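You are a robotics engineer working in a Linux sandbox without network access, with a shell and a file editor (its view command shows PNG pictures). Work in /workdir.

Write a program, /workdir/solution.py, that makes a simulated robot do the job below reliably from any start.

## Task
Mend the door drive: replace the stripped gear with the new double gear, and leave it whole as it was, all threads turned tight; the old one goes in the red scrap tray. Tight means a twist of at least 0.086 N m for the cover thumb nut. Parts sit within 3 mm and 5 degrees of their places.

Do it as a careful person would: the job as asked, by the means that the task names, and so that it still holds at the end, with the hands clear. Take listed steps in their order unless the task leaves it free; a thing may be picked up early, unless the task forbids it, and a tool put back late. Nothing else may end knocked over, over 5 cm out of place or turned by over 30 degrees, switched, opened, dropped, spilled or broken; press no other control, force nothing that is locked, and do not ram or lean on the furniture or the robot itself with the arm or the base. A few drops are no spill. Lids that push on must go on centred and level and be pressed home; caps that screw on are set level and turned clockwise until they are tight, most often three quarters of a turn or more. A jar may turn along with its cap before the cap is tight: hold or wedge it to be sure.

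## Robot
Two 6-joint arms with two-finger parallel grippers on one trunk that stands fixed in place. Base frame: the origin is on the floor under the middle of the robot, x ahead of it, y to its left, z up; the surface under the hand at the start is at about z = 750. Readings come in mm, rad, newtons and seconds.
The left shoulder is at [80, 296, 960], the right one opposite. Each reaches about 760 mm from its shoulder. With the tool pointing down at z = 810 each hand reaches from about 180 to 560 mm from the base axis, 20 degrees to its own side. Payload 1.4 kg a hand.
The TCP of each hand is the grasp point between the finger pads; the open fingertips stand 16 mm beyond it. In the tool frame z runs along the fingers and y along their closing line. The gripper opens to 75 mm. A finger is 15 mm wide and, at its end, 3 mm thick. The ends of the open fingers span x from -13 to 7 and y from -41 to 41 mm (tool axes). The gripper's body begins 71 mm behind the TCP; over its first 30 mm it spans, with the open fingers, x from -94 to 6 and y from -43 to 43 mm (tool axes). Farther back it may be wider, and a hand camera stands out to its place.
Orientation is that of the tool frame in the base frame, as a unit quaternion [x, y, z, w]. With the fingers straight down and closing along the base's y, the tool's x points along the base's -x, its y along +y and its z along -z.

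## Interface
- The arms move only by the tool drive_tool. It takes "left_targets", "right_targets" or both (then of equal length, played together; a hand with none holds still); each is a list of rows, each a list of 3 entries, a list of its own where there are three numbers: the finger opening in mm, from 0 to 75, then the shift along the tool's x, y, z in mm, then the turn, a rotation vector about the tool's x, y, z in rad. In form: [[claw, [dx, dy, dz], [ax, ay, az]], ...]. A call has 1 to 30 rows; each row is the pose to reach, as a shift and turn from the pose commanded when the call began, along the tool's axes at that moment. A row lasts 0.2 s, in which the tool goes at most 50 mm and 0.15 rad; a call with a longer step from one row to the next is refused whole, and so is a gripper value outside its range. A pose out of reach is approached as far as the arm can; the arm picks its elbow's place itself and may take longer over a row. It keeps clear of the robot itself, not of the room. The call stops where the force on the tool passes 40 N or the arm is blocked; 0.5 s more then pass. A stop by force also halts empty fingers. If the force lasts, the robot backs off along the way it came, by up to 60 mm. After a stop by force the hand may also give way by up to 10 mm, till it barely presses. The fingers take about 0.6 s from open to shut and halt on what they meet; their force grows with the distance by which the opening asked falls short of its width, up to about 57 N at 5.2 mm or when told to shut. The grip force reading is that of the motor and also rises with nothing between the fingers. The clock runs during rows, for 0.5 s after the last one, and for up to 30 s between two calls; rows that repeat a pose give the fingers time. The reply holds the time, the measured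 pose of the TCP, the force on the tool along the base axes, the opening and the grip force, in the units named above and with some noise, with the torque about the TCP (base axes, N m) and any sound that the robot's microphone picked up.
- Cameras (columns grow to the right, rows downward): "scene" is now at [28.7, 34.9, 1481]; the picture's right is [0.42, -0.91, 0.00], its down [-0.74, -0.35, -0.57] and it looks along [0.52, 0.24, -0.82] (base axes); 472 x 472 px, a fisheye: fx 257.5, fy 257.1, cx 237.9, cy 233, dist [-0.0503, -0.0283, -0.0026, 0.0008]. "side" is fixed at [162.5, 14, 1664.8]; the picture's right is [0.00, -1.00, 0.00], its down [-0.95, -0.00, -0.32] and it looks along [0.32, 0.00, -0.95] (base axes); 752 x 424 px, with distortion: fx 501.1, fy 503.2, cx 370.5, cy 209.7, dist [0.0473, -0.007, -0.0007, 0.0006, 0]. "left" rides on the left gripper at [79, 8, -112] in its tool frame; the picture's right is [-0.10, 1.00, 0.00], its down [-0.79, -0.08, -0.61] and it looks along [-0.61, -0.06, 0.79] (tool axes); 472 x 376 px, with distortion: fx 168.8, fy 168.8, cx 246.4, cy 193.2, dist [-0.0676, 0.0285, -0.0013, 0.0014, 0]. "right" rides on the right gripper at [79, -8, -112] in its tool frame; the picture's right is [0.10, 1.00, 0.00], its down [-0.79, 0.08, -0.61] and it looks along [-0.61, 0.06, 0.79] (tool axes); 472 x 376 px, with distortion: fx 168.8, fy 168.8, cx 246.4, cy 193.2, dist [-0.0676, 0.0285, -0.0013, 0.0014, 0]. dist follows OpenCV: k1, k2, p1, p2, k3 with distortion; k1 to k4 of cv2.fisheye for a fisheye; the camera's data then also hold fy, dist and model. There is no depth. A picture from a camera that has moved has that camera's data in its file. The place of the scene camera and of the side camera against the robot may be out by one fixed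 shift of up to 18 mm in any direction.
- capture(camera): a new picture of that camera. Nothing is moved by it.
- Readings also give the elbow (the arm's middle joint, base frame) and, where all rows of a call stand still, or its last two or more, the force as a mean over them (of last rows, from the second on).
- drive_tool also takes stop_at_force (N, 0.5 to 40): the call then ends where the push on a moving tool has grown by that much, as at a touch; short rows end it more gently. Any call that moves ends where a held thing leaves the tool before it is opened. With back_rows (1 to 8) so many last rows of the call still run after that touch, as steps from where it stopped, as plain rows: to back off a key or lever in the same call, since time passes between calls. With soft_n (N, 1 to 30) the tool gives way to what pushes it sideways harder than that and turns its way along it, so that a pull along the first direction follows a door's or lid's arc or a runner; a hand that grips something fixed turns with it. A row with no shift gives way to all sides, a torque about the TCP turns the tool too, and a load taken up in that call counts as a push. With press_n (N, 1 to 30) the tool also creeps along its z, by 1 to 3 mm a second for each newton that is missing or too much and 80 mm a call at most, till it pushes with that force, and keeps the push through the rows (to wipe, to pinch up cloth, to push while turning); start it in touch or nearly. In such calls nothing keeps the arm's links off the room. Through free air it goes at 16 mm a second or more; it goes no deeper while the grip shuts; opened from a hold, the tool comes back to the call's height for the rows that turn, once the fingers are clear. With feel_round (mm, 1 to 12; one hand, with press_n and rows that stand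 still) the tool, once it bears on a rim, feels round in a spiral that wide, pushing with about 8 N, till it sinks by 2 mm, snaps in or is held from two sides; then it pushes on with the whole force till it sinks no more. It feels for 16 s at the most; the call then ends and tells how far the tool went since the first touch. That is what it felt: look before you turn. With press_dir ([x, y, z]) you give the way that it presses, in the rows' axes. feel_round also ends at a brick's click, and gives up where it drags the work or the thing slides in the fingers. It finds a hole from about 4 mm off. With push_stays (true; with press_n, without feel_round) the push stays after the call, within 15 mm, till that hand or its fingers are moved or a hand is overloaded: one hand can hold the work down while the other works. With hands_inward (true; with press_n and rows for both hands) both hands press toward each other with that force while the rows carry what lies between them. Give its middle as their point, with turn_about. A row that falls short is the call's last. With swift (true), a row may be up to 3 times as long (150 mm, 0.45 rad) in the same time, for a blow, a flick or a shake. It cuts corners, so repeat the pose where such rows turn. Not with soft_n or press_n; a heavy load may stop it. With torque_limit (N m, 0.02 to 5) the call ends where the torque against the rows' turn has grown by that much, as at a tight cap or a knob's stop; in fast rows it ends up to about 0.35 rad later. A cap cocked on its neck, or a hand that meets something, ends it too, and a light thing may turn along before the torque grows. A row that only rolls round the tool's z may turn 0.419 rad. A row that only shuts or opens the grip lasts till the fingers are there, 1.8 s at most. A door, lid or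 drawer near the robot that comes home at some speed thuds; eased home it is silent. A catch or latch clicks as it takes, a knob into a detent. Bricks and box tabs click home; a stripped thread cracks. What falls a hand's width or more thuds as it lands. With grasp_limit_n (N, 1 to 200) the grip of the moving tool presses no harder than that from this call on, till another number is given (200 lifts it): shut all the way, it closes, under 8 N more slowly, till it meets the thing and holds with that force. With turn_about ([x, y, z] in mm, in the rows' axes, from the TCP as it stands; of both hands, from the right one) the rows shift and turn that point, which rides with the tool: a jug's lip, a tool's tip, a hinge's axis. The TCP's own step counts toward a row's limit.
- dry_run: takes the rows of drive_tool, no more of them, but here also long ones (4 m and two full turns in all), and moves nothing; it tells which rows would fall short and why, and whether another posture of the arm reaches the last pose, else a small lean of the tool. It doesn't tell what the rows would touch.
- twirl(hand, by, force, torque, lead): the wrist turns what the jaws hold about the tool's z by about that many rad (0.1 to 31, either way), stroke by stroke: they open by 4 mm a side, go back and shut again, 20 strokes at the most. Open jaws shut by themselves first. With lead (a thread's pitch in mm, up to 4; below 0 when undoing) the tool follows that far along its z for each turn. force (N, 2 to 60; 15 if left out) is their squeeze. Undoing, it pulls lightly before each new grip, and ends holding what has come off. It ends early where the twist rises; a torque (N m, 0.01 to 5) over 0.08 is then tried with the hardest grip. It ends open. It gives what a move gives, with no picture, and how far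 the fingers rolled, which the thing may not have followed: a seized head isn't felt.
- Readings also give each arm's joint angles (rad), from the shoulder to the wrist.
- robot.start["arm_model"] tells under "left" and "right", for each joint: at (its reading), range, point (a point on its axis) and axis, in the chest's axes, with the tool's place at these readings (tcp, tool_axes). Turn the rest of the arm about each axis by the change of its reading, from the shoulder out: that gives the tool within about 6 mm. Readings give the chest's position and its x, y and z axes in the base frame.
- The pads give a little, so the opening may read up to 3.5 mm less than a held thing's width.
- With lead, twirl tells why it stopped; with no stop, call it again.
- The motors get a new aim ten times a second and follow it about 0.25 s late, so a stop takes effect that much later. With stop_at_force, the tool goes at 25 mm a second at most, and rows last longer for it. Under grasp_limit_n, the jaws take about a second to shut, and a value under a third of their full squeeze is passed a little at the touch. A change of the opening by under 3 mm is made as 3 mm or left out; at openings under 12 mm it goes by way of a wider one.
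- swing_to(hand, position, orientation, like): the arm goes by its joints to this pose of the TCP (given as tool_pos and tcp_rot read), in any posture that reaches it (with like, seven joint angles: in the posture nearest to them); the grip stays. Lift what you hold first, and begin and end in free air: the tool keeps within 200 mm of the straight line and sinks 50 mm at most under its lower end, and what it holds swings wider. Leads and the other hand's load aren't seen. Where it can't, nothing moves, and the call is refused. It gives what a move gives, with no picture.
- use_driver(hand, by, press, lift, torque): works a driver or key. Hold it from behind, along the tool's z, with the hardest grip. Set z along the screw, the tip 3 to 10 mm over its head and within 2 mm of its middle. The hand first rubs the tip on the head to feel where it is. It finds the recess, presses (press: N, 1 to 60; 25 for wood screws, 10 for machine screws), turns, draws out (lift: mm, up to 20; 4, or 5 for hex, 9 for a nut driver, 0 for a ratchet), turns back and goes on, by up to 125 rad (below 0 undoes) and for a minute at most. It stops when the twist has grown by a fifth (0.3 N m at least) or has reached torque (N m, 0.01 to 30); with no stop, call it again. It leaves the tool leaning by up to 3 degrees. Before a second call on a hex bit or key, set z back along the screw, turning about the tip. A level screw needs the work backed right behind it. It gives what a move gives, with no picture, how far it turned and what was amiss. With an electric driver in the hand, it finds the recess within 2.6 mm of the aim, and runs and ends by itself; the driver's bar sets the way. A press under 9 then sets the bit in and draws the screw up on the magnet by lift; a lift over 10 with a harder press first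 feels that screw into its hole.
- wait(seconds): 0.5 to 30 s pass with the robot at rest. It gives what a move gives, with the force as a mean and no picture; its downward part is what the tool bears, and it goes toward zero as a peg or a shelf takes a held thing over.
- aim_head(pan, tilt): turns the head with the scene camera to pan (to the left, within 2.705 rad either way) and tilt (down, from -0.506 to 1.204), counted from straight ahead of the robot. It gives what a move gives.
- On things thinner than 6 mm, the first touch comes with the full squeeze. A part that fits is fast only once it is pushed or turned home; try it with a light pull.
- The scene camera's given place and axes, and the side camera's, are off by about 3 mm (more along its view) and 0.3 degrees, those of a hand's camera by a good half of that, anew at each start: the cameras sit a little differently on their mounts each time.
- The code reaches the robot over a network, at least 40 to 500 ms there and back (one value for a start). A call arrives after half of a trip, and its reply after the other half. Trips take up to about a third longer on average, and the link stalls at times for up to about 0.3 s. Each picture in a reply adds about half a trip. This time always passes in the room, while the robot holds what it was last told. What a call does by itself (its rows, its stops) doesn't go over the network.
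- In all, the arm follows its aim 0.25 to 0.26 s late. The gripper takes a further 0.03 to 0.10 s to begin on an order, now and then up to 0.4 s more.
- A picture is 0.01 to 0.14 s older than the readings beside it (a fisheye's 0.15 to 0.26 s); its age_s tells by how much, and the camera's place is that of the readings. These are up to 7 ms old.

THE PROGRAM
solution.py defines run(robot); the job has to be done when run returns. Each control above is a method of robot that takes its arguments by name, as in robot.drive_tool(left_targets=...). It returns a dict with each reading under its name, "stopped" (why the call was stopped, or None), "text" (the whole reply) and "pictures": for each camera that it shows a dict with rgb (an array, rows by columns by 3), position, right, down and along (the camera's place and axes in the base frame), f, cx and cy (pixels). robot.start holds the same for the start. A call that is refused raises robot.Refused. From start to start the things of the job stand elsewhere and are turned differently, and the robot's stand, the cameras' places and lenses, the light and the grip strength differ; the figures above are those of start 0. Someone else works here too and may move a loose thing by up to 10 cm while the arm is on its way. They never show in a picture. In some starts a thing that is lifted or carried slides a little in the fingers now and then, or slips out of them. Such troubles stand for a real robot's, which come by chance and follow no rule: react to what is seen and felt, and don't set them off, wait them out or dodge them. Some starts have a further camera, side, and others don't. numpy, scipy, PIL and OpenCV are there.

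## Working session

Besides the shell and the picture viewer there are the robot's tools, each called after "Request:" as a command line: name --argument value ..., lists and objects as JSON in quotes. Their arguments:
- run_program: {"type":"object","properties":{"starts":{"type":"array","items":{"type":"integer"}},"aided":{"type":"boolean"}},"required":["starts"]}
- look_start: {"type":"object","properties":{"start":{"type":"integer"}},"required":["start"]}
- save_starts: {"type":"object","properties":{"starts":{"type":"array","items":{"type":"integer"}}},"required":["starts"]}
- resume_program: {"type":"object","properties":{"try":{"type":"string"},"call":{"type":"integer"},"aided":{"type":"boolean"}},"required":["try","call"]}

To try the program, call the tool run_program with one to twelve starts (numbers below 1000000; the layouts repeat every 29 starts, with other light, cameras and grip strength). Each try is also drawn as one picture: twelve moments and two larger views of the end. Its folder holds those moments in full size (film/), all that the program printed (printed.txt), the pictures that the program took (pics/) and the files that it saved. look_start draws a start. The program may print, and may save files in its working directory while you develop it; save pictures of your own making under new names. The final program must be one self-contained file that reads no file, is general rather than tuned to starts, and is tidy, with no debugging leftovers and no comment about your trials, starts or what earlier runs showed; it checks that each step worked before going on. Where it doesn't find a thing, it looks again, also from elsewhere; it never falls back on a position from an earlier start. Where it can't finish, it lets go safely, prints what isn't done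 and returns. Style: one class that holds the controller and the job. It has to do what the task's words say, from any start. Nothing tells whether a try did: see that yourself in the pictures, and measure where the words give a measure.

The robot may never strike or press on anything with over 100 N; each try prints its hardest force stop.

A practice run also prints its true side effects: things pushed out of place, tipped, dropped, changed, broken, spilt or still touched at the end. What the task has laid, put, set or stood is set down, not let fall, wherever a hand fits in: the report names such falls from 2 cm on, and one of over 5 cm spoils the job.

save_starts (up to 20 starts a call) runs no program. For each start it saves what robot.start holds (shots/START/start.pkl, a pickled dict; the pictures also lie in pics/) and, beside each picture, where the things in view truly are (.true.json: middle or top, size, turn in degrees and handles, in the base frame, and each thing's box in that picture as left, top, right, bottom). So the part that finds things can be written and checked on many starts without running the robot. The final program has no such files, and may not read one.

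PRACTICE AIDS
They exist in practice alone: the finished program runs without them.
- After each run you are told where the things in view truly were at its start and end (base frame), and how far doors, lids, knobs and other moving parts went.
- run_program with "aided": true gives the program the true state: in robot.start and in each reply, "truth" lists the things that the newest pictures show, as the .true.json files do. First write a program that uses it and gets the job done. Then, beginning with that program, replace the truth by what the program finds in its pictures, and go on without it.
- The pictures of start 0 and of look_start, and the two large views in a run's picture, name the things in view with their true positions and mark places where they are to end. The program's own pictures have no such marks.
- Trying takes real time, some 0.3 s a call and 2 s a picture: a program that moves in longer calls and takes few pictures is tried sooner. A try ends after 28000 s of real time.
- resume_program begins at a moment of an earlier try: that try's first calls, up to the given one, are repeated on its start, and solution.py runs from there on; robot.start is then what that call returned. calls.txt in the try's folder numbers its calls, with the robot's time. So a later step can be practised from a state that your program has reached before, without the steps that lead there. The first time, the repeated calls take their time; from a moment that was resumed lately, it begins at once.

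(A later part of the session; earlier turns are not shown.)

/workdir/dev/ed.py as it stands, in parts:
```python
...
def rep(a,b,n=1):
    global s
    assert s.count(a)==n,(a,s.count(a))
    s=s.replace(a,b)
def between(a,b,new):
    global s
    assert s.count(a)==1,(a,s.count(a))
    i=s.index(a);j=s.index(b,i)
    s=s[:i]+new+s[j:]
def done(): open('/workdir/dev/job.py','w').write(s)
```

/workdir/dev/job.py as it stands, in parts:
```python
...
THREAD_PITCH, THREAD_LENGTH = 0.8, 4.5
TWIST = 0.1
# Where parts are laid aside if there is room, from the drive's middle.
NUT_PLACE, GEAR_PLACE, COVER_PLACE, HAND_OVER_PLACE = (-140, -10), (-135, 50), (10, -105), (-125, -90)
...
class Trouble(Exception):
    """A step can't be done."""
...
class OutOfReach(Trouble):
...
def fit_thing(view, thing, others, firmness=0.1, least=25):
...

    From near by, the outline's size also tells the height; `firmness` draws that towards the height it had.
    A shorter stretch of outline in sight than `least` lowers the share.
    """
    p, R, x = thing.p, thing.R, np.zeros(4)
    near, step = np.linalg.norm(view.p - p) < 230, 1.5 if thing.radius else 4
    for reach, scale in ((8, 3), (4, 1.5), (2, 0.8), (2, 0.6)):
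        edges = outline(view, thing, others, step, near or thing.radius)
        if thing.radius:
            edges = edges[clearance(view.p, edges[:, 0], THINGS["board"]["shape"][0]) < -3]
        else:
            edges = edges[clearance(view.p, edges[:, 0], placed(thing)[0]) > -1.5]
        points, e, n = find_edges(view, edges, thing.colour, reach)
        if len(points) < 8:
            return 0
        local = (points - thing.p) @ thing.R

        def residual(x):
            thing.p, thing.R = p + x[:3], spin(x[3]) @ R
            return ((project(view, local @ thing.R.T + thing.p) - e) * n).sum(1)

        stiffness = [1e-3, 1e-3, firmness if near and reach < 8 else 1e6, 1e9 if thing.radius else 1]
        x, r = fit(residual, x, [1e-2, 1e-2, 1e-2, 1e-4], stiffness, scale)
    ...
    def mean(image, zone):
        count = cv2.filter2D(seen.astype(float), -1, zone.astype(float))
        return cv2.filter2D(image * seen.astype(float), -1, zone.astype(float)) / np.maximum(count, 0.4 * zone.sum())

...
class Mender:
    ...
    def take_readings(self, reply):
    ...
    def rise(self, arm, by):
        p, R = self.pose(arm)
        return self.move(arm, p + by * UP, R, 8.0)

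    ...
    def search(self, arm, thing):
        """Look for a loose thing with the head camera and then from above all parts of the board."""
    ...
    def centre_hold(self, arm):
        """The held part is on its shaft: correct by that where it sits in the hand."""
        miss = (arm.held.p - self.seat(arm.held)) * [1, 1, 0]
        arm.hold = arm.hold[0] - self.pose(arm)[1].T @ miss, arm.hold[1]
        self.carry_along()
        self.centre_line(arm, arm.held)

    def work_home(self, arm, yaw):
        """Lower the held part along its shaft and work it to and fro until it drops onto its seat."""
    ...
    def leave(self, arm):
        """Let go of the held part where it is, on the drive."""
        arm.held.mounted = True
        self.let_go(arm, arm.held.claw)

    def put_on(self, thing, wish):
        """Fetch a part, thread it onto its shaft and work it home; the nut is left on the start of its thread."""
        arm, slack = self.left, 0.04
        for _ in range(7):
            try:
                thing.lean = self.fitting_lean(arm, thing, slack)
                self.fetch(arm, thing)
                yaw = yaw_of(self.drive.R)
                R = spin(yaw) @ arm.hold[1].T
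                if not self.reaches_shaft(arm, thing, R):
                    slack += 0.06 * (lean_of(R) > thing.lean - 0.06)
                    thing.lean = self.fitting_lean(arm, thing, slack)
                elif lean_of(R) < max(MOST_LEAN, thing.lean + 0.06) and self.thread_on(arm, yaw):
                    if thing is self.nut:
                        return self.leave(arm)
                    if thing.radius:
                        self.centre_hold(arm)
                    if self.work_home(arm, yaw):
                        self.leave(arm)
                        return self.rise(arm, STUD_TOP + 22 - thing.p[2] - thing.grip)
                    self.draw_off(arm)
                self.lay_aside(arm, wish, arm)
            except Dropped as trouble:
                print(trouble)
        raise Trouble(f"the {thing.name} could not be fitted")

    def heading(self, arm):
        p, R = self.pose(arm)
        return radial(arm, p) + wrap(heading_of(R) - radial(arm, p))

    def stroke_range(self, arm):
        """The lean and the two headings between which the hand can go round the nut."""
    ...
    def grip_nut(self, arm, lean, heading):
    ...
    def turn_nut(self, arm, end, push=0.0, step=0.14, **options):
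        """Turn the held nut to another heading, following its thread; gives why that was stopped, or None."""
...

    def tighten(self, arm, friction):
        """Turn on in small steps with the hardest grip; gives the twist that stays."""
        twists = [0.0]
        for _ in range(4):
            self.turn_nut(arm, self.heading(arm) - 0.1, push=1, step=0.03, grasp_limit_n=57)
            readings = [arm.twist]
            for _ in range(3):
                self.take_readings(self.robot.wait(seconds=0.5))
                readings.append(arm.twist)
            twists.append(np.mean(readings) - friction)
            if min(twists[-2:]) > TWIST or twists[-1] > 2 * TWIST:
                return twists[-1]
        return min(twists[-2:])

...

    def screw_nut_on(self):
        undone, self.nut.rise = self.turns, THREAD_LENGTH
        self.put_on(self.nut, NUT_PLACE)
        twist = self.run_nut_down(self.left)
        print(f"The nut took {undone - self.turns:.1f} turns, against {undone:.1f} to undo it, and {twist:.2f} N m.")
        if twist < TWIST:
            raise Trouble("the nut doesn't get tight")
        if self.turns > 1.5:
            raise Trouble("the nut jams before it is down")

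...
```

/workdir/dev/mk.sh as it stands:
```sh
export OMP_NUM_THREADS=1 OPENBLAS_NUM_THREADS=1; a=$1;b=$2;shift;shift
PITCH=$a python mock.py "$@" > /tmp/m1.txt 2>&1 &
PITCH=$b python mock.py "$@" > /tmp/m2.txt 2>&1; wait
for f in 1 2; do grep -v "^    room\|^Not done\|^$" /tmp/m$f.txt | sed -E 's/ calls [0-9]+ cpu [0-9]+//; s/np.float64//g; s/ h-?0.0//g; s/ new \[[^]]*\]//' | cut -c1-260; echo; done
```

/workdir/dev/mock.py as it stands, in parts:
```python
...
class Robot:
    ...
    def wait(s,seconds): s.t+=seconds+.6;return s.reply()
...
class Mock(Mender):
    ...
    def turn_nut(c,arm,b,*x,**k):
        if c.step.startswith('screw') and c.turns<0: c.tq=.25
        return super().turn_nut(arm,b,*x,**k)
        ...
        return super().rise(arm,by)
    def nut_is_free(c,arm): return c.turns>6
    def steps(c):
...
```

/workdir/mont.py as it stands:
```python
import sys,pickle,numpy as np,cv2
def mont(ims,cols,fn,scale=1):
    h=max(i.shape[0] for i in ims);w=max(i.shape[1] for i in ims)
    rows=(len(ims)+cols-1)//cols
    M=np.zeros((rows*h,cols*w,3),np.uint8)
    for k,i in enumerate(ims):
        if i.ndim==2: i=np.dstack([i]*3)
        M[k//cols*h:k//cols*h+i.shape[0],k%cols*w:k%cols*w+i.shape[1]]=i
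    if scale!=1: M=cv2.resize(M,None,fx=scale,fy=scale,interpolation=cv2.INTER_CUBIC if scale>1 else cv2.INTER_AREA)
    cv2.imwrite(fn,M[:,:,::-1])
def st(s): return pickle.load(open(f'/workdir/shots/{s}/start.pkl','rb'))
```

```bash
cd /workdir/dev; cat > /tmp/e.py <<'E'
from ed import *
rep("TWIST = 0.1\n","# The twist is read to about 0.1 N m only, so the nut is turned well beyond what counts as tight.\nTWIST, FIRM_TWIST = 0.1, 0.2\n")
between("    def tighten(self, arm, friction):","    def screw_nut_on(self):",'''    def tighten(self, arm, friction, end):
        """Turn on in small steps with the hardest grip; gives the highest twist that lasts."""
        twists = [0.0]
        while len(twists) < 3 or len(twists) < 10 and self.heading(arm) > end and max(twists[-4:]) > TWIST / 2:
            self.turn_nut(arm, self.heading(arm) - 0.1, push=1, step=0.03, grasp_limit_n=57)
            readings = [arm.twist]
            for _ in range(2):
                self.take_readings(self.robot.wait(seconds=0.5))
                readings.append(arm.twist)
            twists.append(np.mean(readings) - friction)
            if min(twists[-2:]) > FIRM_TWIST or twists[-1] > 1.4 * FIRM_TWIST:
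                return twists[-1]
        return max(map(min, twists, twists[1:]))

    def run_nut_down(self, arm):
        """Turn the nut down, stroke by stroke; gives the twist that two grips have reached.

        That goes on until it is firm, or until many grips have found it tight and get no further.
        """
        lean, last, first = self.stroke_range(arm)
        twists, frictions = [0.0] * 6, [0.06]
        while sorted(twists)[-2] < FIRM_TWIST and sorted(twists)[-6] < TWIST and self.turns > -4 and len(twists) < 60:
            self.grip_nut(arm, lean, first)
            friction, limit = np.median(frictions), TWIST if self.turns < 1.2 else 2.5 * TWIST
            try:
                if (twists[-1] > TWIST or self.turn_nut(arm, last + 0.3, push=3, torque_limit=limit)
                        or arm.twist > friction + 0.7 * limit):
                    twists.append(self.tighten(arm, friction, last + 0.1))
                else:
                    twists.append(0.0)
                    frictions.append(arm.twist)
                self.leave(arm)
            except Dropped as trouble:
                print(trouble)
                twists.append(0.0)
                self.nut.mounted = True
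        self.rise(arm, 35)
        return sorted(twists)[-2]

''')
done()
E
cat ed.py; PYTHONPATH=. python /tmp/e.py; grep -n -A3 "def screw_nut_on" job.py | head; sed -i 's/c.tq=.25/c.tq=.3/' mock.py; bash mk.sh 0 0.06 5
```

```text
s=open('/workdir/dev/job.py').read()
def rep(a,b,n=1):
    global s
    assert s.count(a)==n,(a,s.count(a))
    s=s.replace(a,b)
def between(a,b,new):
    global s
    assert s.count(a)==1,(a,s.count(a))
    i=s.index(a);j=s.index(b,i)
    s=s[:i]+new+s[j:]
def done(): open('/workdir/dev/job.py','w').write(s)
1341:    def screw_nut_on(self):
1342-        undone, self.nut.rise = self.turns, THREAD_LENGTH
1343-        self.put_on(self.nut, NUT_PLACE)
1344-        twist = self.run_nut_down(self.left)
5 t 665 nut l12 @-131,23 cov l12 @8,-79 out l12 @-181,-27 old l12 @-119,-65 new l12 out l12 cov l12 nut l12 old h1.7 l19 @201,53

5 t 664 nut l12 @-131,23 cov l12 @8,-79 out l12 @-181,-27 old l12 @-119,-65 new l12 out l12 cov l12 nut l12 old h1.7 l19 @201,53
```

```bash
cd /workdir; cat > dev/t42.py <<'E'
import re,glob,numpy as np
n=0
for run in sorted(glob.glob('/workdir/runs/0[12]*_start*')):
    try: T=open(run+'/log.txt').read()
    except Exception: continue
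    if '===== find the drive' not in T: continue
    n+=1;last={};step='';held=None
    for l in T.split('\n'):
        if l.startswith('====='): step=l[6:]
        if 'left the tool' in l: print(run[14:],step,'LEFT',l.split()[1])
        m=re.search(r'(close_in|overlook|spot \w+) .*?(nut|cover|output gear|old gear|new gear|tray) (?:est \[(.*?)\].*? true|unknown, true) \[(.*?)\]',l)
        if m and m[3] and '(old)' not in l and 'spot' not in m[1]:
            d=np.array(m[3].split(),float)-np.array(m[4].split(),float)
            if np.hypot(*d[:2])>25 and (step,m[2]) not in last: last[step,m[2]]=1;print(run[14:],step,l.split()[0],m[1],m[2],'est',m[3],'true',m[4])
print(n)
E
python dev/t42.py | sed -E 's/ +/ /g'
```

```text
014_start0 fit the new gear 173 close_in new gear est -130.7 -56.7 -0. true -200.8 84.9 -0.5
014_start1 fit the new gear 221 close_in new gear est -120.6 -65.5 0. true -222.7 78.5 -0.5
014_start16 fit the new gear 174 close_in new gear est -212.1 -134.1 -0. true 2. 117. -0.5
014_start18 fit the new gear 188 close_in new gear est -214.6 -130.1 0. true 1.4 120.2 -0.5
014_start22 fit the new gear 175 close_in new gear est -217. -133.5 0. true -228. 46. -0.5
014_start3 fit the new gear 182 close_in new gear est -216.6 -129.6 -0. true -140. -2. -0.5
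017_start19 fit the cover 227 close_in cover est 4.1 -69.9 -5.3 true 68. -96. 0.
017_start19 fit the cover LEFT 361
017_start19 fit the cover LEFT 361
017_start19 fit the cover LEFT the
017_start8 screw the nut tight LEFT 265
017_start8 screw the nut tight LEFT 265
019_start45 fit the cover 250 close_in cover est 9.6 -72.1 -3.8 true -44. -78. 0.
019_start46 screw the nut tight LEFT 329
019_start46 screw the nut tight LEFT 329
019_start55 fit the cover LEFT 756
019_start55 fit the cover LEFT 756
021_start11 screw the nut tight 242 close_in nut est -145.4 23.8 -1. true -178.2 76.4 -0.5
021_start15 fit the cover LEFT 231
021_start21 fit the new gear 189 overlook new gear est -28.8 70. 0. true 1.4 131.5 -2.5
021_start24 put the stripped gear in the tray 415 close_in old gear est -129.7 -67. 2.3 true -135.8 -22.6 -0.5
021_start49 put the stripped gear in the tray 436 close_in old gear est 118.4 5. -1. true 145.7 -63.6 -0.5
021_start61 fit the cover LEFT 237
021_start75 screw the nut tight LEFT 284
021_start84 fit the output gear 219 close_in output gear est -147.1 84.6 4. true -120. 85. 0.
022_start103 fit the output gear 234 close_in output gear est -141.3 87.5 -1.3 true -58. 88. 0.
022_start50 fit the cover LEFT 241
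023_start109 fit the output gear 194 close_in output gear est -139.7 84.7 -0.5 true -207. 68. 0.
56
```

```bash
cd /workdir/dev; cat > /tmp/e.py <<'E'
from ed import *
rep('''"""Fetch a part, thread it onto its shaft and work it home; the nut is left on the start of its thread."""''','''"""Fetch a part, thread it onto its shaft and work it home; the nut is left once its thread has caught."""''')
rep('''                    if thing is self.nut:
                        return self.leave(arm)
                    if thing.radius:
                        self.centre_hold(arm)
                    if self.work_home(arm, yaw):
                        self.leave(arm)
''','''                    if thing.radius:
                        self.centre_hold(arm)
                    if thing is self.nut and self.start_thread(arm):
                        return self.leave(arm)
                    if thing is not self.nut and self.work_home(arm, yaw):
                        self.leave(arm)
''')
rep('''            except Dropped as trouble:
                print(trouble)
        raise Trouble(f"the {thing.name} could not be fitted")
''','''            except Dropped as trouble:
                print(trouble)
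                if thing is self.nut and thing.mounted and thing.rise < THREAD_LENGTH:
                    return None
        raise Trouble(f"the {thing.name} could not be fitted")
''')
rep('''    def tighten(self, arm, friction, end):''','''    def start_thread(self, arm):
        """Give the held nut a first turn on its stud; gives whether the thread has caught."""
        turns, start = self.turns, max(self.heading(arm), self.stroke_range(arm)[1] + 1)
        for end in (start, start - 1):
            self.turns, self.nut.rise = turns, THREAD_LENGTH
            self.turn_nut(arm, end, push=3)
        if not self.nut_is_free(arm):
            return True
        self.turns, self.nut.rise = turns, THREAD_LENGTH
        return False

    def tighten(self, arm, friction, end):''')
done()
E
PYTHONPATH=. python /tmp/e.py; sed -i 's/def nut_is_free(c,arm): return c.turns>6/def nut_is_free(c,arm): return c.turns>6 and c.step.startswith("take")/' mock.py; bash mk.sh -0.06 0.06 5 16 26 3 17; for s in 113 90 96 88; do grep -m1 -A400 "== screw" ../runs/023_start$s/log.txt | grep -m1 " turn " | cut -c1-40; done
```

```text
5 t 714 nut l12 @-131,23 cov l12 @8,-79 out l12 @-181,-27 old l12 @-119,-65 new l12 out l12 cov l12 nut l12 old h1.7 l19 @201,53
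16 t 797 nut l12 @-141,23 cov l12 @8,-79 out l12 @-141,83 old l12 @131,-65 new h0.6 l33 @-219,75 new h0.2 l12 out h0.2 l19 cov l12 nut l19 old h2.2 l19 @209,53
26 t 774 nut l12 @-141,23 cov l12 @-92,-79 out l12 @-141,83 old l12 @111,-65 new l12 out h0.2 l19 cov l12 nut l19 old h2.2 l19 @209,53
3 t 693 nut l12 @-141,63 cov l12 @8,-79 out l12 @-201,83 old l12 @-129,-75 new l12 out l12 cov l12 nut l12 old h2.6 l26 @208,52
17 t 695 nut l12 @-131,33 cov l12 @8,-79 out l12 @-181,83 old l12 @131,-65 new h0.4 l6 @-109,-55 new h-0.7 l12 out l12 cov l12 nut l12 old h1.4 l19 @202,52

5 t 670 nut l12 @-131,23 cov l12 @8,-79 out l12 @-181,-27 old l12 @-119,-65 new l12 out l12 cov l12 nut l12 old h1.7 l19 @201,53
16 t 687 nut l12 @-141,23 cov l12 @8,-79 out l12 @-141,83 old l12 @131,-65 new h0.4 l26 @-219,75 new h0.2 l12 out l12 cov l12 nut l12 old h2.2 l19 @209,53
26 t 665 nut l12 @-141,23 cov l12 @-92,-79 out l12 @-141,83 old l12 @111,-65 new l12 out l12 cov l12 nut l12 old h2.2 l19 @209,53
3 t 670 nut l12 @-141,63 cov l12 @8,-79 out l12 @-201,83 old l12 @-129,-75 new l12 out l12 cov l12 nut l12 old h2.6 l19 @208,52
17 t 692 nut l12 @-131,33 cov l12 @8,-79 out l12 @-181,83 old l12 @131,-65 new h0.4 l0 @-129,-25 new h-0.6 l12 out l12 cov l12 nut l12 old h1.4 l19 @202,52

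    turn 2.84>-0.27 got -0.26 tw 0.079 l
    turn 2.90>-0.60 got -0.59 tw 0.074 l
    turn 2.15>-1.35 got -1.35 tw 0.046 l
    turn 2.04>-1.46 got -1.45 tw 0.085 l
```

```bash
cd /workdir/dev; ls; wc -l job.py; sed -n 1,420p job.py
```

```text
__pycache__
b1.py
b1_0.pkl
b1_1.pkl
b1r.py
b1v.py
b2v.py
b3.py
build.py
bund.pkl
core.py
core_old.py
devt.py
ds.pkl
ds.py
e1.py
e2.py
e3.py
ed.py
exp.py
holds.pkl
job.py
job_v1.py
lg.sh
mk.sh
mock.py
n1.py
n2.py
off.py
p1.py
p2.py
pk.py
rec.py
show.py
snap
t1.py
t10.py
t11.py
t12.py
t13.py
t14.py
t15.py
t16.py
t17.py
t2.py
t20.py
t21.py
t22.py
t23.py
t24.py
t25.py
t26.py
t27.pkl
t27.py
t28.py
t29.py
t3.py
t30.pkl
t30.py
t31.py
t32.py
t33.py
t34.py
t4.py
t40.py
t41.py
t42.py
t5.py
t6.py
t7.py
t8.py
t9.py
t_scene.py
1459 job.py
"""Mends the door drive: nut, cover and gears off, the new double gear in, all back on, the old gear into the tray.

The arms are soft and their readings are off by degrees, so every hand picture is fitted to the outlines of
the board and the drive. That gives the hand's true pose. All poses are in the board's frame: the origin is on
its top, x runs along it and y away from the robot. Lengths are in mm, angles in rad.
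"""
from types import SimpleNamespace

import cv2
import numpy as np
from scipy.spatial.transform import Rotation

UP = np.array([0.0, 0.0, 1.0])
BOARD_TOP = 758.0
JOINTS = [0, 1, 3, 4, 5, 6]
JOINT_FRICTION = np.array([0.005, 0.015, 0.010, 0.008, 0.005, 0.006])
BEND_RANGE = np.array([1.0, 0.7, 0.7, 0.7, 0.7, 2.5])
LEANS = np.radians([12, 19, 26, 33, 40, 6, 0])
MOST_LEAN = 0.39
# The straighter the elbow, the larger the force that the joints' friction reads as.
LEAST_ELBOW, EASY_ELBOW = 0.38, 0.65
STUD_TOP = 76.0
THREAD_PITCH, THREAD_LENGTH = 0.8, 4.5
# The twist is read to about 0.1 N m only, so the nut is turned well beyond what counts as tight.
TWIST, FIRM_TWIST = 0.1, 0.2
# Where parts are laid aside if there is room, from the drive's middle.
NUT_PLACE, GEAR_PLACE, COVER_PLACE, HAND_OVER_PLACE = (-140, -10), (-135, 50), (10, -105), (-125, -90)


def block(x, y, low, high):
    return np.array([[i * x, j * y, z] for i in (-1, 1) for j in (-1, 1) for z in (low, high)], float)


def drum(radius, low, high):
    return np.array([[radius * np.cos(a), radius * np.sin(a), z]
                     for a in np.arange(24) * np.pi / 12 for z in (low, high)])


# A thing's shape is a list of convex solids; where pictures show less of the first one, `faces` holds that.
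# A part also has: its seat on the drive, its height when it rests on the tip of its shaft, how far it sinks at
# least once it is on the shaft, where on it the fingers go, how much deeper when it lies loose, how wide it is there,
# and the opening and the squeeze.
DOUBLE_GEAR = dict(shape=[drum(21.2, 0, 5), drum(7.5, 5, 12), drum(6, 12, 25)], faces=[drum(21.5, 1.8, 5)], radius=21,
                   seat=(-25, 0, 36), perch=62.0, sink=5, grip=20, width=11.7, claw=32, squeeze=57)
THINGS = {
    "board": dict(shape=[block(300, 128, -0.01, 0)], colour="green"),
    "drive": dict(shape=[block(85.8, 42, 0, 8.7), block(68, 27, 8, 32), block(63.5, 22.5, 32, 35.3)]),
    "works": dict(shape=[drum(8, 36, 48) - [51, 0, 0], drum(2, 36, 62) - [25, 0, 0], drum(3, 36, 77),
                         drum(8, 36, 48) + [24, 0, 0], block(10, 10, 8, 32) - [45, 33, 0]], seat=(0, 0, 0)),
    "tray": dict(shape=[block(48, 43, 0, 18)], colour="red"),
    "cover": dict(shape=[block(68, 27, 0, 34)], faces=[block(68, 27, 33.9, 34)], colour="blue",
                  seat=(0, 0, 33), perch=46.0, sink=5, grip=19, width=54, claw=75, squeeze=26),
    "nut": dict(shape=[drum(8.9, 0, 13)], faces=[drum(8.9, 12.9, 13)], radius=9, shades=("light", "dark"),
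                seat=(0, 0, 67), perch=STUD_TOP, sink=3.2, grip=10, dip=1.5, width=16.7, claw=38, squeeze=30),
    "output gear": dict(shape=[drum(18.9, 0, 5), drum(6, 5, 18)], faces=[drum(18.9, 2.4, 5)], radius=19, shades=("dark",),
                        seat=(0, 0, 43), perch=STUD_TOP, sink=5, grip=14, dip=1.5, width=12, claw=32, squeeze=57),
    "old gear": dict(DOUBLE_GEAR, faces=[drum(21.2, 1.8, 5)], dip=-1.5, shades=("tan",)),
    "new gear": dict(DOUBLE_GEAR, shades=("light",)),
}
# The robot's own base and shoulders, from the point under its middle at the board's height.
BODY = [block(160, 400, 0, 105)] + [block(50, 50, 105, 280) + [80, y, 0] for y in (-296, 296)]


class Trouble(Exception):
    """A step can't be done."""


class Dropped(Trouble):
    """A part has left the fingers."""


class OutOfReach(Trouble):
    """A hand can't get at a part."""


# ---------------------------------------------------------------- geometry

def turn(vector):
    return cv2.Rodrigues(np.asarray(vector, float))[0]


def turn_of(matrix):
    return Rotation.from_matrix(matrix).as_rotvec()


def spin(yaw):
    return turn([0, 0, yaw])


def yaw_of(matrix):
    return np.arctan2(matrix[1, 0], matrix[0, 0])


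def wrap(angle, period=2 * np.pi):
    return (angle + period / 2) % period - period / 2


def hand_axes(heading, lean):
    """Tool axes with the camera looking along `heading` and the fingers leaning that way."""
    return spin(heading) @ turn([0, -lean, 0]) @ np.diag([-1.0, 1.0, -1.0])


def heading_of(tool):
    return np.arctan2(-tool[0, 1], tool[1, 1])


def lean_of(tool):
    return np.arccos(np.clip(-tool[2, 2], -1, 1))


def make_thing(name):
    thing = SimpleNamespace(name=name, p=None, R=np.eye(3), faces=THINGS[name]["shape"], colour="plain", radius=0,
                            dip=0.0, lean=LEANS[0], mounted=False, rise=0.0)
    vars(thing).update(THINGS[name])
    thing.girth = cv2.arcLength(cv2.convexHull(thing.shape[0][:, :2].astype(np.float32)), True)
    return thing


def placed(thing, solids=None):
    return [solid @ thing.R.T + thing.p for solid in solids or thing.shape]


def lattice(xs, ys, zs):
    return np.stack(np.meshgrid(xs, ys, zs), -1).reshape(-1, 3).astype(float)


def finger_points(opening, side):
    """Points on one finger, in the tool's frame."""
    z = np.array([17, 5, -8, -20, -44, -68])
    back, thick = np.interp(-z, [-17, 68], [-13, -70]), np.interp(-z, [-17, 20, 68], [4, 16, 30])
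    return np.concatenate([lattice([b, b / 2, 8], side * (opening / 2 + np.array([0, t])), [h])
                           for h, b, t in zip(z, back, thick)])


def hand_points(opening):
    """Points on the fingers, the gripper's body and its camera, in the tool's frame."""
    return np.concatenate([finger_points(opening, -1), finger_points(opening, 1),
                           lattice(np.linspace(-94, 20, 6), np.linspace(-44, 44, 5), [-71]),
                           lattice([55, 79, 103], [-30, 0, 30], [-90, -125])])


def gap(points, thing):
    """How far the points stay from the boxes round a thing's solids."""
    local = (points - thing.p) @ thing.R
    return min(np.linalg.norm(np.maximum(0, np.maximum(s.min(0) - local, local - s.max(0))), axis=-1).min()
               for s in thing.shape)


# ---------------------------------------------------------------- kinematics

def forward(arm, q):
    """Tool position, tool axes and Jacobian at the joint angles q."""
    R, t, points, axes = np.eye(3), np.zeros(3), [], []
    for point, axis, angle in zip(arm.points, arm.axes, q - arm.zero):
        points.append(R @ point + t)
        axes.append(R @ axis)
        Q = turn(axis * angle)
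        t, R = t + R @ (point - Q @ point), R @ Q
    p = R @ arm.tcp + t
    return p, R @ arm.tool, np.hstack([np.cross(axes, p - np.array(points)), axes]).T


def inverse(arm, p, R, q, limits=(-9, 9)):
    """Joint angles near q that give the pose, and by how much they miss it. At a limit the tool's lean gives."""
    weight = np.array([1, 1, 1, 80, 80, 80.0])
    q = np.clip(q, *limits)
    for _ in range(30):
        at, axes, J = forward(arm, q)
        miss, J = np.r_[p - at, turn_of(R @ axes.T)] * weight, J * weight[:, None]
        free = np.ones(6, bool)
        for _ in range(3):
            step = np.linalg.solve((J * free).T @ (J * free) + 2 * np.eye(6), (J * free).T @ miss)
            free &= ~((q <= limits[0]) & (step < 0) | (q >= limits[1]) & (step > 0))
        if np.abs(step).max() < 1e-5:
            break
        q = np.clip(q + step * min(1, 0.3 / np.abs(step).max()), *limits)
    return q, np.abs(miss).max()


def likeness(postures, others):
    return np.exp(-0.5 * (((postures[..., None, :] - others) / BEND_RANGE) ** 2).sum(-1))


def bend(arm, q):
    """The shift and the turn by which the tool is off at the readings q, by the pictures so far, as the arm points."""
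    return (arm.bend_mean + likeness(q, arm.postures) @ arm.bend_weights
            + arm.bend_rest * np.exp(-0.5 * (((q - arm.bend_at) / BEND_RANGE / 0.25) ** 2).sum()))


def learn_bend(arm, p, R, lasting):
    """Take in the pose that the tool is seen to have; one that isn't lasting counts until the next one."""
    at, axes, _ = forward(arm, arm.q)
    offset = (np.array([p - at, turn_of(R @ axes.T)]) @ spin(radial(arm, at))).ravel()
    if lasting:
        arm.postures, arm.offsets = np.vstack([arm.postures, arm.q]), np.vstack([arm.offsets, offset])
        arm.bend_mean = arm.offsets.mean(0)
        arm.bend_weights = np.linalg.solve(likeness(arm.postures, arm.postures) + 0.04 * np.eye(len(arm.postures)),
                                           arm.offsets - arm.bend_mean)
    arm.bend_at = arm.q
    arm.bend_rest = arm.bend_rest + offset - bend(arm, arm.q)


def true_pose(arm, q):
    p, R, _ = forward(arm, q)
    shift, tilt = bend(arm, q).reshape(2, 3) @ spin(radial(arm, p)).T
    return p + shift, turn(tilt) @ R


def solve(arm, p, R, q, margin=0.0, elbow=0.0):
    """Joint readings near q at which the tool truly has the pose, and by how much they miss it."""
    limits = arm.limits + [[margin], [-margin]]
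    limits[0, 2] = max(limits[0, 2], elbow)
    for _ in range(2):
        shift, tilt = bend(arm, q).reshape(2, 3) @ spin(radial(arm, forward(arm, q)[0])).T
        q, miss = inverse(arm, p - shift, turn(-tilt) @ R, q, limits)
    return q, miss


def radial(arm, p):
    """The heading that points from the arm's shoulder to p."""
    return np.arctan2(*(p - arm.points[0])[1::-1])


def posture(arm, p, R, margin=0.0):
    """As `solve`, for a pose anywhere."""
    q = inverse(arm, p, hand_axes(radial(arm, p), LEANS[1]), arm.zero, arm.limits)[0]
    return solve(arm, p, R, q, margin)


def off_body(arm, q):
    """How far the hand stays from the robot's own body at the readings q."""
    p, R, _ = forward(arm, q)
    return gap(hand_points(75) @ R.T + p, arm.body)


def reaches(arm, p, R, margin=0.04):
    q, miss = posture(arm, p, R, margin)
    return miss < 0.3 and off_body(arm, q) > 8


# ---------------------------------------------------------------- pictures

def balanced(rgb):
    """The picture with its colour cast taken out, by the board's green."""
    r, g, b = np.moveaxis(cv2.blur(rgb, (5, 5))[::2, ::2] + 1, -1, 0)
    board = (g > 1.2 * r) & (g < 1.8 * r) & (g > 1.08 * b) & (g > 80) & (g < 235)
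    if board.sum() < 200:
        return rgb
    return rgb * np.float32([np.median((g / r)[board]) / 1.5, 1, np.median((g / b)[board]) / 1.25]).clip(0.9, 1.1)


def make_view(picture):
    """A picture with its camera and, for each colour, a map of where it is and one whose edges are sharp."""
    rgb = balanced(picture["rgb"].astype(np.float32))
    soft = cv2.GaussianBlur(rgb, (0, 0), 0.8) + 6
    log, (r, g, b) = np.log(soft), np.moveaxis(soft, -1, 0)
    gr, gb = log[..., 1] - log[..., 0], log[..., 1] - log[..., 2]
    green = (np.minimum(g - r, 2.2 * (g - b)) / np.minimum(g, 120) / 0.16 - 0.6).clip(0, 1)
    light = np.minimum((g / cv2.dilate(g, np.ones((9, 9))) - 0.45) / 0.3, (0.75 - gr) / 0.15).clip(0, 1)
    blue = np.minimum((gr - gb - 0.25) / 0.2, (0.02 - gb) / 0.1).clip(0, 1)
    red = np.minimum((-gr - 0.35) / 0.2, (0.55 - gb) / 0.2).clip(0, 1)
    axes = np.array([picture["right"], picture["down"], picture["along"]]).T
    return SimpleNamespace(
        rgb=rgb, log=log, green=(green * light, rgb[..., 1] / 2), plain=(1 - green, rgb @ np.float32([0.62, -1, 0.38])),
        blue=(blue, rgb[..., 2] - rgb[..., 1]), red=(red, rgb[..., 0] - rgb[..., 1]), free=np.ones(g.shape, np.uint8),
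        p=np.array(picture["position"], float), R=Rotation.from_matrix(axes).as_matrix(),
        f=np.array([picture["f"], picture.get("fy", picture["f"])]), c=np.array([picture["cx"], picture["cy"]]),
        dist=np.array(picture.get("dist", np.zeros(5)), float), fisheye=picture.get("model") == "fisheye")


def project(view, points):
    X, k = (np.asarray(points, float) - view.p) @ view.R, view.dist
    if view.fisheye:
        r = np.hypot(X[..., 0], X[..., 1]) + 1e-9
        a = np.arctan2(r, X[..., 2])
        gain = a * (1 + k[0] * a ** 2 + k[1] * a ** 4 + k[2] * a ** 6 + k[3] * a ** 8) / r
        u, unseen = X[..., :2] * gain[..., None], a > 1.1
    else:
        z = np.maximum(X[..., 2], 1e-3)
        x, y = X[..., 0] / z, X[..., 1] / z
        r2 = x * x + y * y
        gain = 1 + r2 * (k[0] + r2 * (k[1] + r2 * k[4]))
        u = np.stack([x * gain + 2 * k[2] * x * y + k[3] * (r2 + 2 * x * x),
                      y * gain + k[2] * (r2 + 2 * y * y) + 2 * k[3] * x * y], -1)
        unseen = r2 > 4
    return np.where(unseen[..., None], 20.0, u) * view.f + view.c


def sample(image, pixels):
    grid = pixels.reshape(len(pixels), -1, 2).astype(np.float32)
    values = cv2.remap(image, grid[..., 0], grid[..., 1], cv2.INTER_CUBIC, borderMode=cv2.BORDER_REPLICATE)
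    return values.reshape(pixels.shape[:-1] + image.shape[2:])


def in_sight(view, pixels):
    h, w = view.free.shape
    i = np.clip(pixels.round().astype(int), 0, [w - 1, h - 1])
    return (pixels > 3).all(-1) & (pixels < [w - 4, h - 4]).all(-1) & (view.free[i[..., 1], i[..., 0]] > 0)


def mask_out(view, points):
    pixels = project(view, points)
    pixels = pixels[np.abs(pixels).max(1) < 2000]
    if len(pixels) > 2:
        cv2.fillConvexPoly(view.free, cv2.convexHull(pixels.round().astype(np.int32)), 0)


def plan(view, colour, xs, ys, z):
    """A colour's map as if seen from straight above at height z: the points, the map and what is in sight."""
    points = lattice(xs, ys, [z]).reshape(len(ys), len(xs), 3)
    pixels = project(view, points)
    seen = in_sight(view, pixels)
    return points, sample(getattr(view, colour)[0], pixels).clip(0, 1) * seen, seen


def shadow(eye, points):
    """Where the points appear on the plane z = 0, as seen from `eye`."""
    return eye[:2] + (points[..., :2] - eye[:2]) * eye[2] / np.maximum(eye[2] - points[..., 2:], 1)


def hull(eye, solid):
    """The corners of a convex solid that make up its outline, anticlockwise."""
    return solid[cv2.convexHull(shadow(eye, solid).astype(np.float32), returnPoints=False)[:, 0]]


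def clearance(eye, points, solid):
    """How far outside the solid's outline the points appear."""
    corners = shadow(eye, hull(eye, solid))
    sides = np.roll(corners, -1, 0) - corners
    normals = sides[:, ::-1] * [1, -1] / (np.linalg.norm(sides, axis=1, keepdims=True) + 1e-9)
    return (shadow(eye, points) @ normals.T - (corners * normals).sum(1)).max(-1)


def outline(view, thing, others, step, faces=False):
    """Points and tangents along a thing's outline, where it is in sight and no other thing is in line with it."""
    solids, parts = placed(thing, thing.faces if faces else thing.shape), []
    rivals = [(solid, 1) for solid in solids + placed(thing)[len(solids):]]
    rivals += [(solid, 3) for other in others for solid in placed(other)]
    for solid in solids:
        corners = hull(view.p, solid)
        corners = np.vstack([corners, corners[:1]])
        run = np.r_[0, np.cumsum(np.linalg.norm(np.diff(shadow(view.p, corners), axis=0), axis=1))]
        at = np.arange(step / 2, run[-1], step)
        a, b = (np.column_stack([np.interp(at + s, run, column) for column in corners.T]) for s in (-0.2, 0.2))
        keep = in_sight(view, project(view, a))
        for rival, margin in rivals:
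            if rival is not solid:
                keep &= clearance(view.p, a, rival) > margin
        parts.append(np.stack([(a + b) / 2, b - a], 1)[keep])
    return np.concatenate(parts)


def edge_frames(view, edges):
    u = project(view, edges[:, 0])
    t = project(view, edges[:, 0] + edges[:, 1]) - u
    t /= np.linalg.norm(t, axis=1, keepdims=True) + 1e-9
    return u, t, t[:, ::-1] * [-1, 1]


def find_edges(view, edges, colour, reach):
    """Where the colour falls off across the model's edges: their points, and the pixels and normals found."""
    if not len(edges):
        return np.zeros((0, 3)), np.zeros((0, 2)), np.zeros((0, 2))
    inside, sharp = getattr(view, colour)
    u, t, n = edge_frames(view, edges)
    s = np.arange(-reach - 1.5, reach + 1.51, 0.5)
    profiles = [sample(image, u[:, None] + s[:, None] * n[:, None]) for image in (inside, sharp)]
    fall, drop = (profile[:, :-6] - profile[:, 6:] for profile in profiles)
    fall, s = fall * (drop > 3), s[3:-3]
    best = np.argmax(fall * (1 - 0.3 * np.abs(s) / reach), 1)
    e, s = u + s[best, None] * n, np.arange(-2.5, 2.51, 0.5)
    for _ in range(3):
        line = e[:, None] + s[:, None] * n[:, None]
        profile = sum(sample(sharp, line + k * t[:, None]) for k in (-1, 0, 1)) / 3
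        slope = np.maximum(-np.diff(profile), 0) ** 2 + 1e-9
        e = e + (slope @ (s[1:] - 0.25) / slope.sum(1))[:, None] * n
    found = (fall[np.arange(len(u)), best] > 0.45) & (profile[:, :2].mean(1) - profile[:, -2:].mean(1) > 5)
    found &= in_sight(view, e)
    return edges[found, 0], e[found], n[found]


def fit(residual, x, steps, stiffness, scale):
    """Robust Gauss-Newton fit from x, drawn towards zero; gives the solution and its residuals."""
    stiffness = np.diag(stiffness)
    for _ in range(4):
        r = residual(x)
        J = np.array([(residual(x + d) - r) / d.sum() for d in np.diag(steps)]).T
        w = 1 / (1 + (r / scale) ** 2)
        x = x - np.linalg.solve(J.T @ (J * w[:, None]) + stiffness, J.T @ (w * r) + stiffness @ x)
    return x, residual(x)


def centre_on_bore(view, cover):
    """Shift the cover along its length onto the dark spot of its bore."""
    xs = np.arange(-16, 16.1, 0.25)
    centres = lattice(xs, [0], [cover.shape[0][:, 2].max()]) @ cover.R.T + cover.p
    inner, outer = (sample(view.log[..., 2], project(view, centres[:, None] + drum(radius, 0, 0))).mean(1)
                    for radius in (1.5, 5))
    weights = np.maximum(outer - inner - 0.6 * (outer - inner).max(), 0)
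    if (outer - inner).max() > 0.15:
        cover.p = cover.p + cover.R[:, 0] * (weights @ xs / weights.sum())


def fit_thing(view, thing, others, firmness=0.1, least=25):
    """Shift and turn a thing until its outline lies on the picture's edges; gives the share of it that does.

    From near by, the outline's size also tells the height; `firmness` draws that towards the height it had.
    A shorter stretch of outline in sight than `least` lowers the share.
    """
    p, R, x = thing.p, thing.R, np.zeros(4)
    near, step = np.linalg.norm(view.p - p) < 230, 1.5 if thing.radius else 4
    for reach, scale in ((8, 3), (4, 1.5), (2, 0.8), (2, 0.6)):
        edges = outline(view, thing, others, step, near or thing.radius)
        if thing.radius:
            edges = edges[clearance(view.p, edges[:, 0], THINGS["board"]["shape"][0]) < -3]
        else:
            edges = edges[clearance(view.p, edges[:, 0], placed(thing)[0]) > -1.5]
        points, e, n = find_edges(view, edges, thing.colour, reach)
        if len(points) < 8:
            return 0
```

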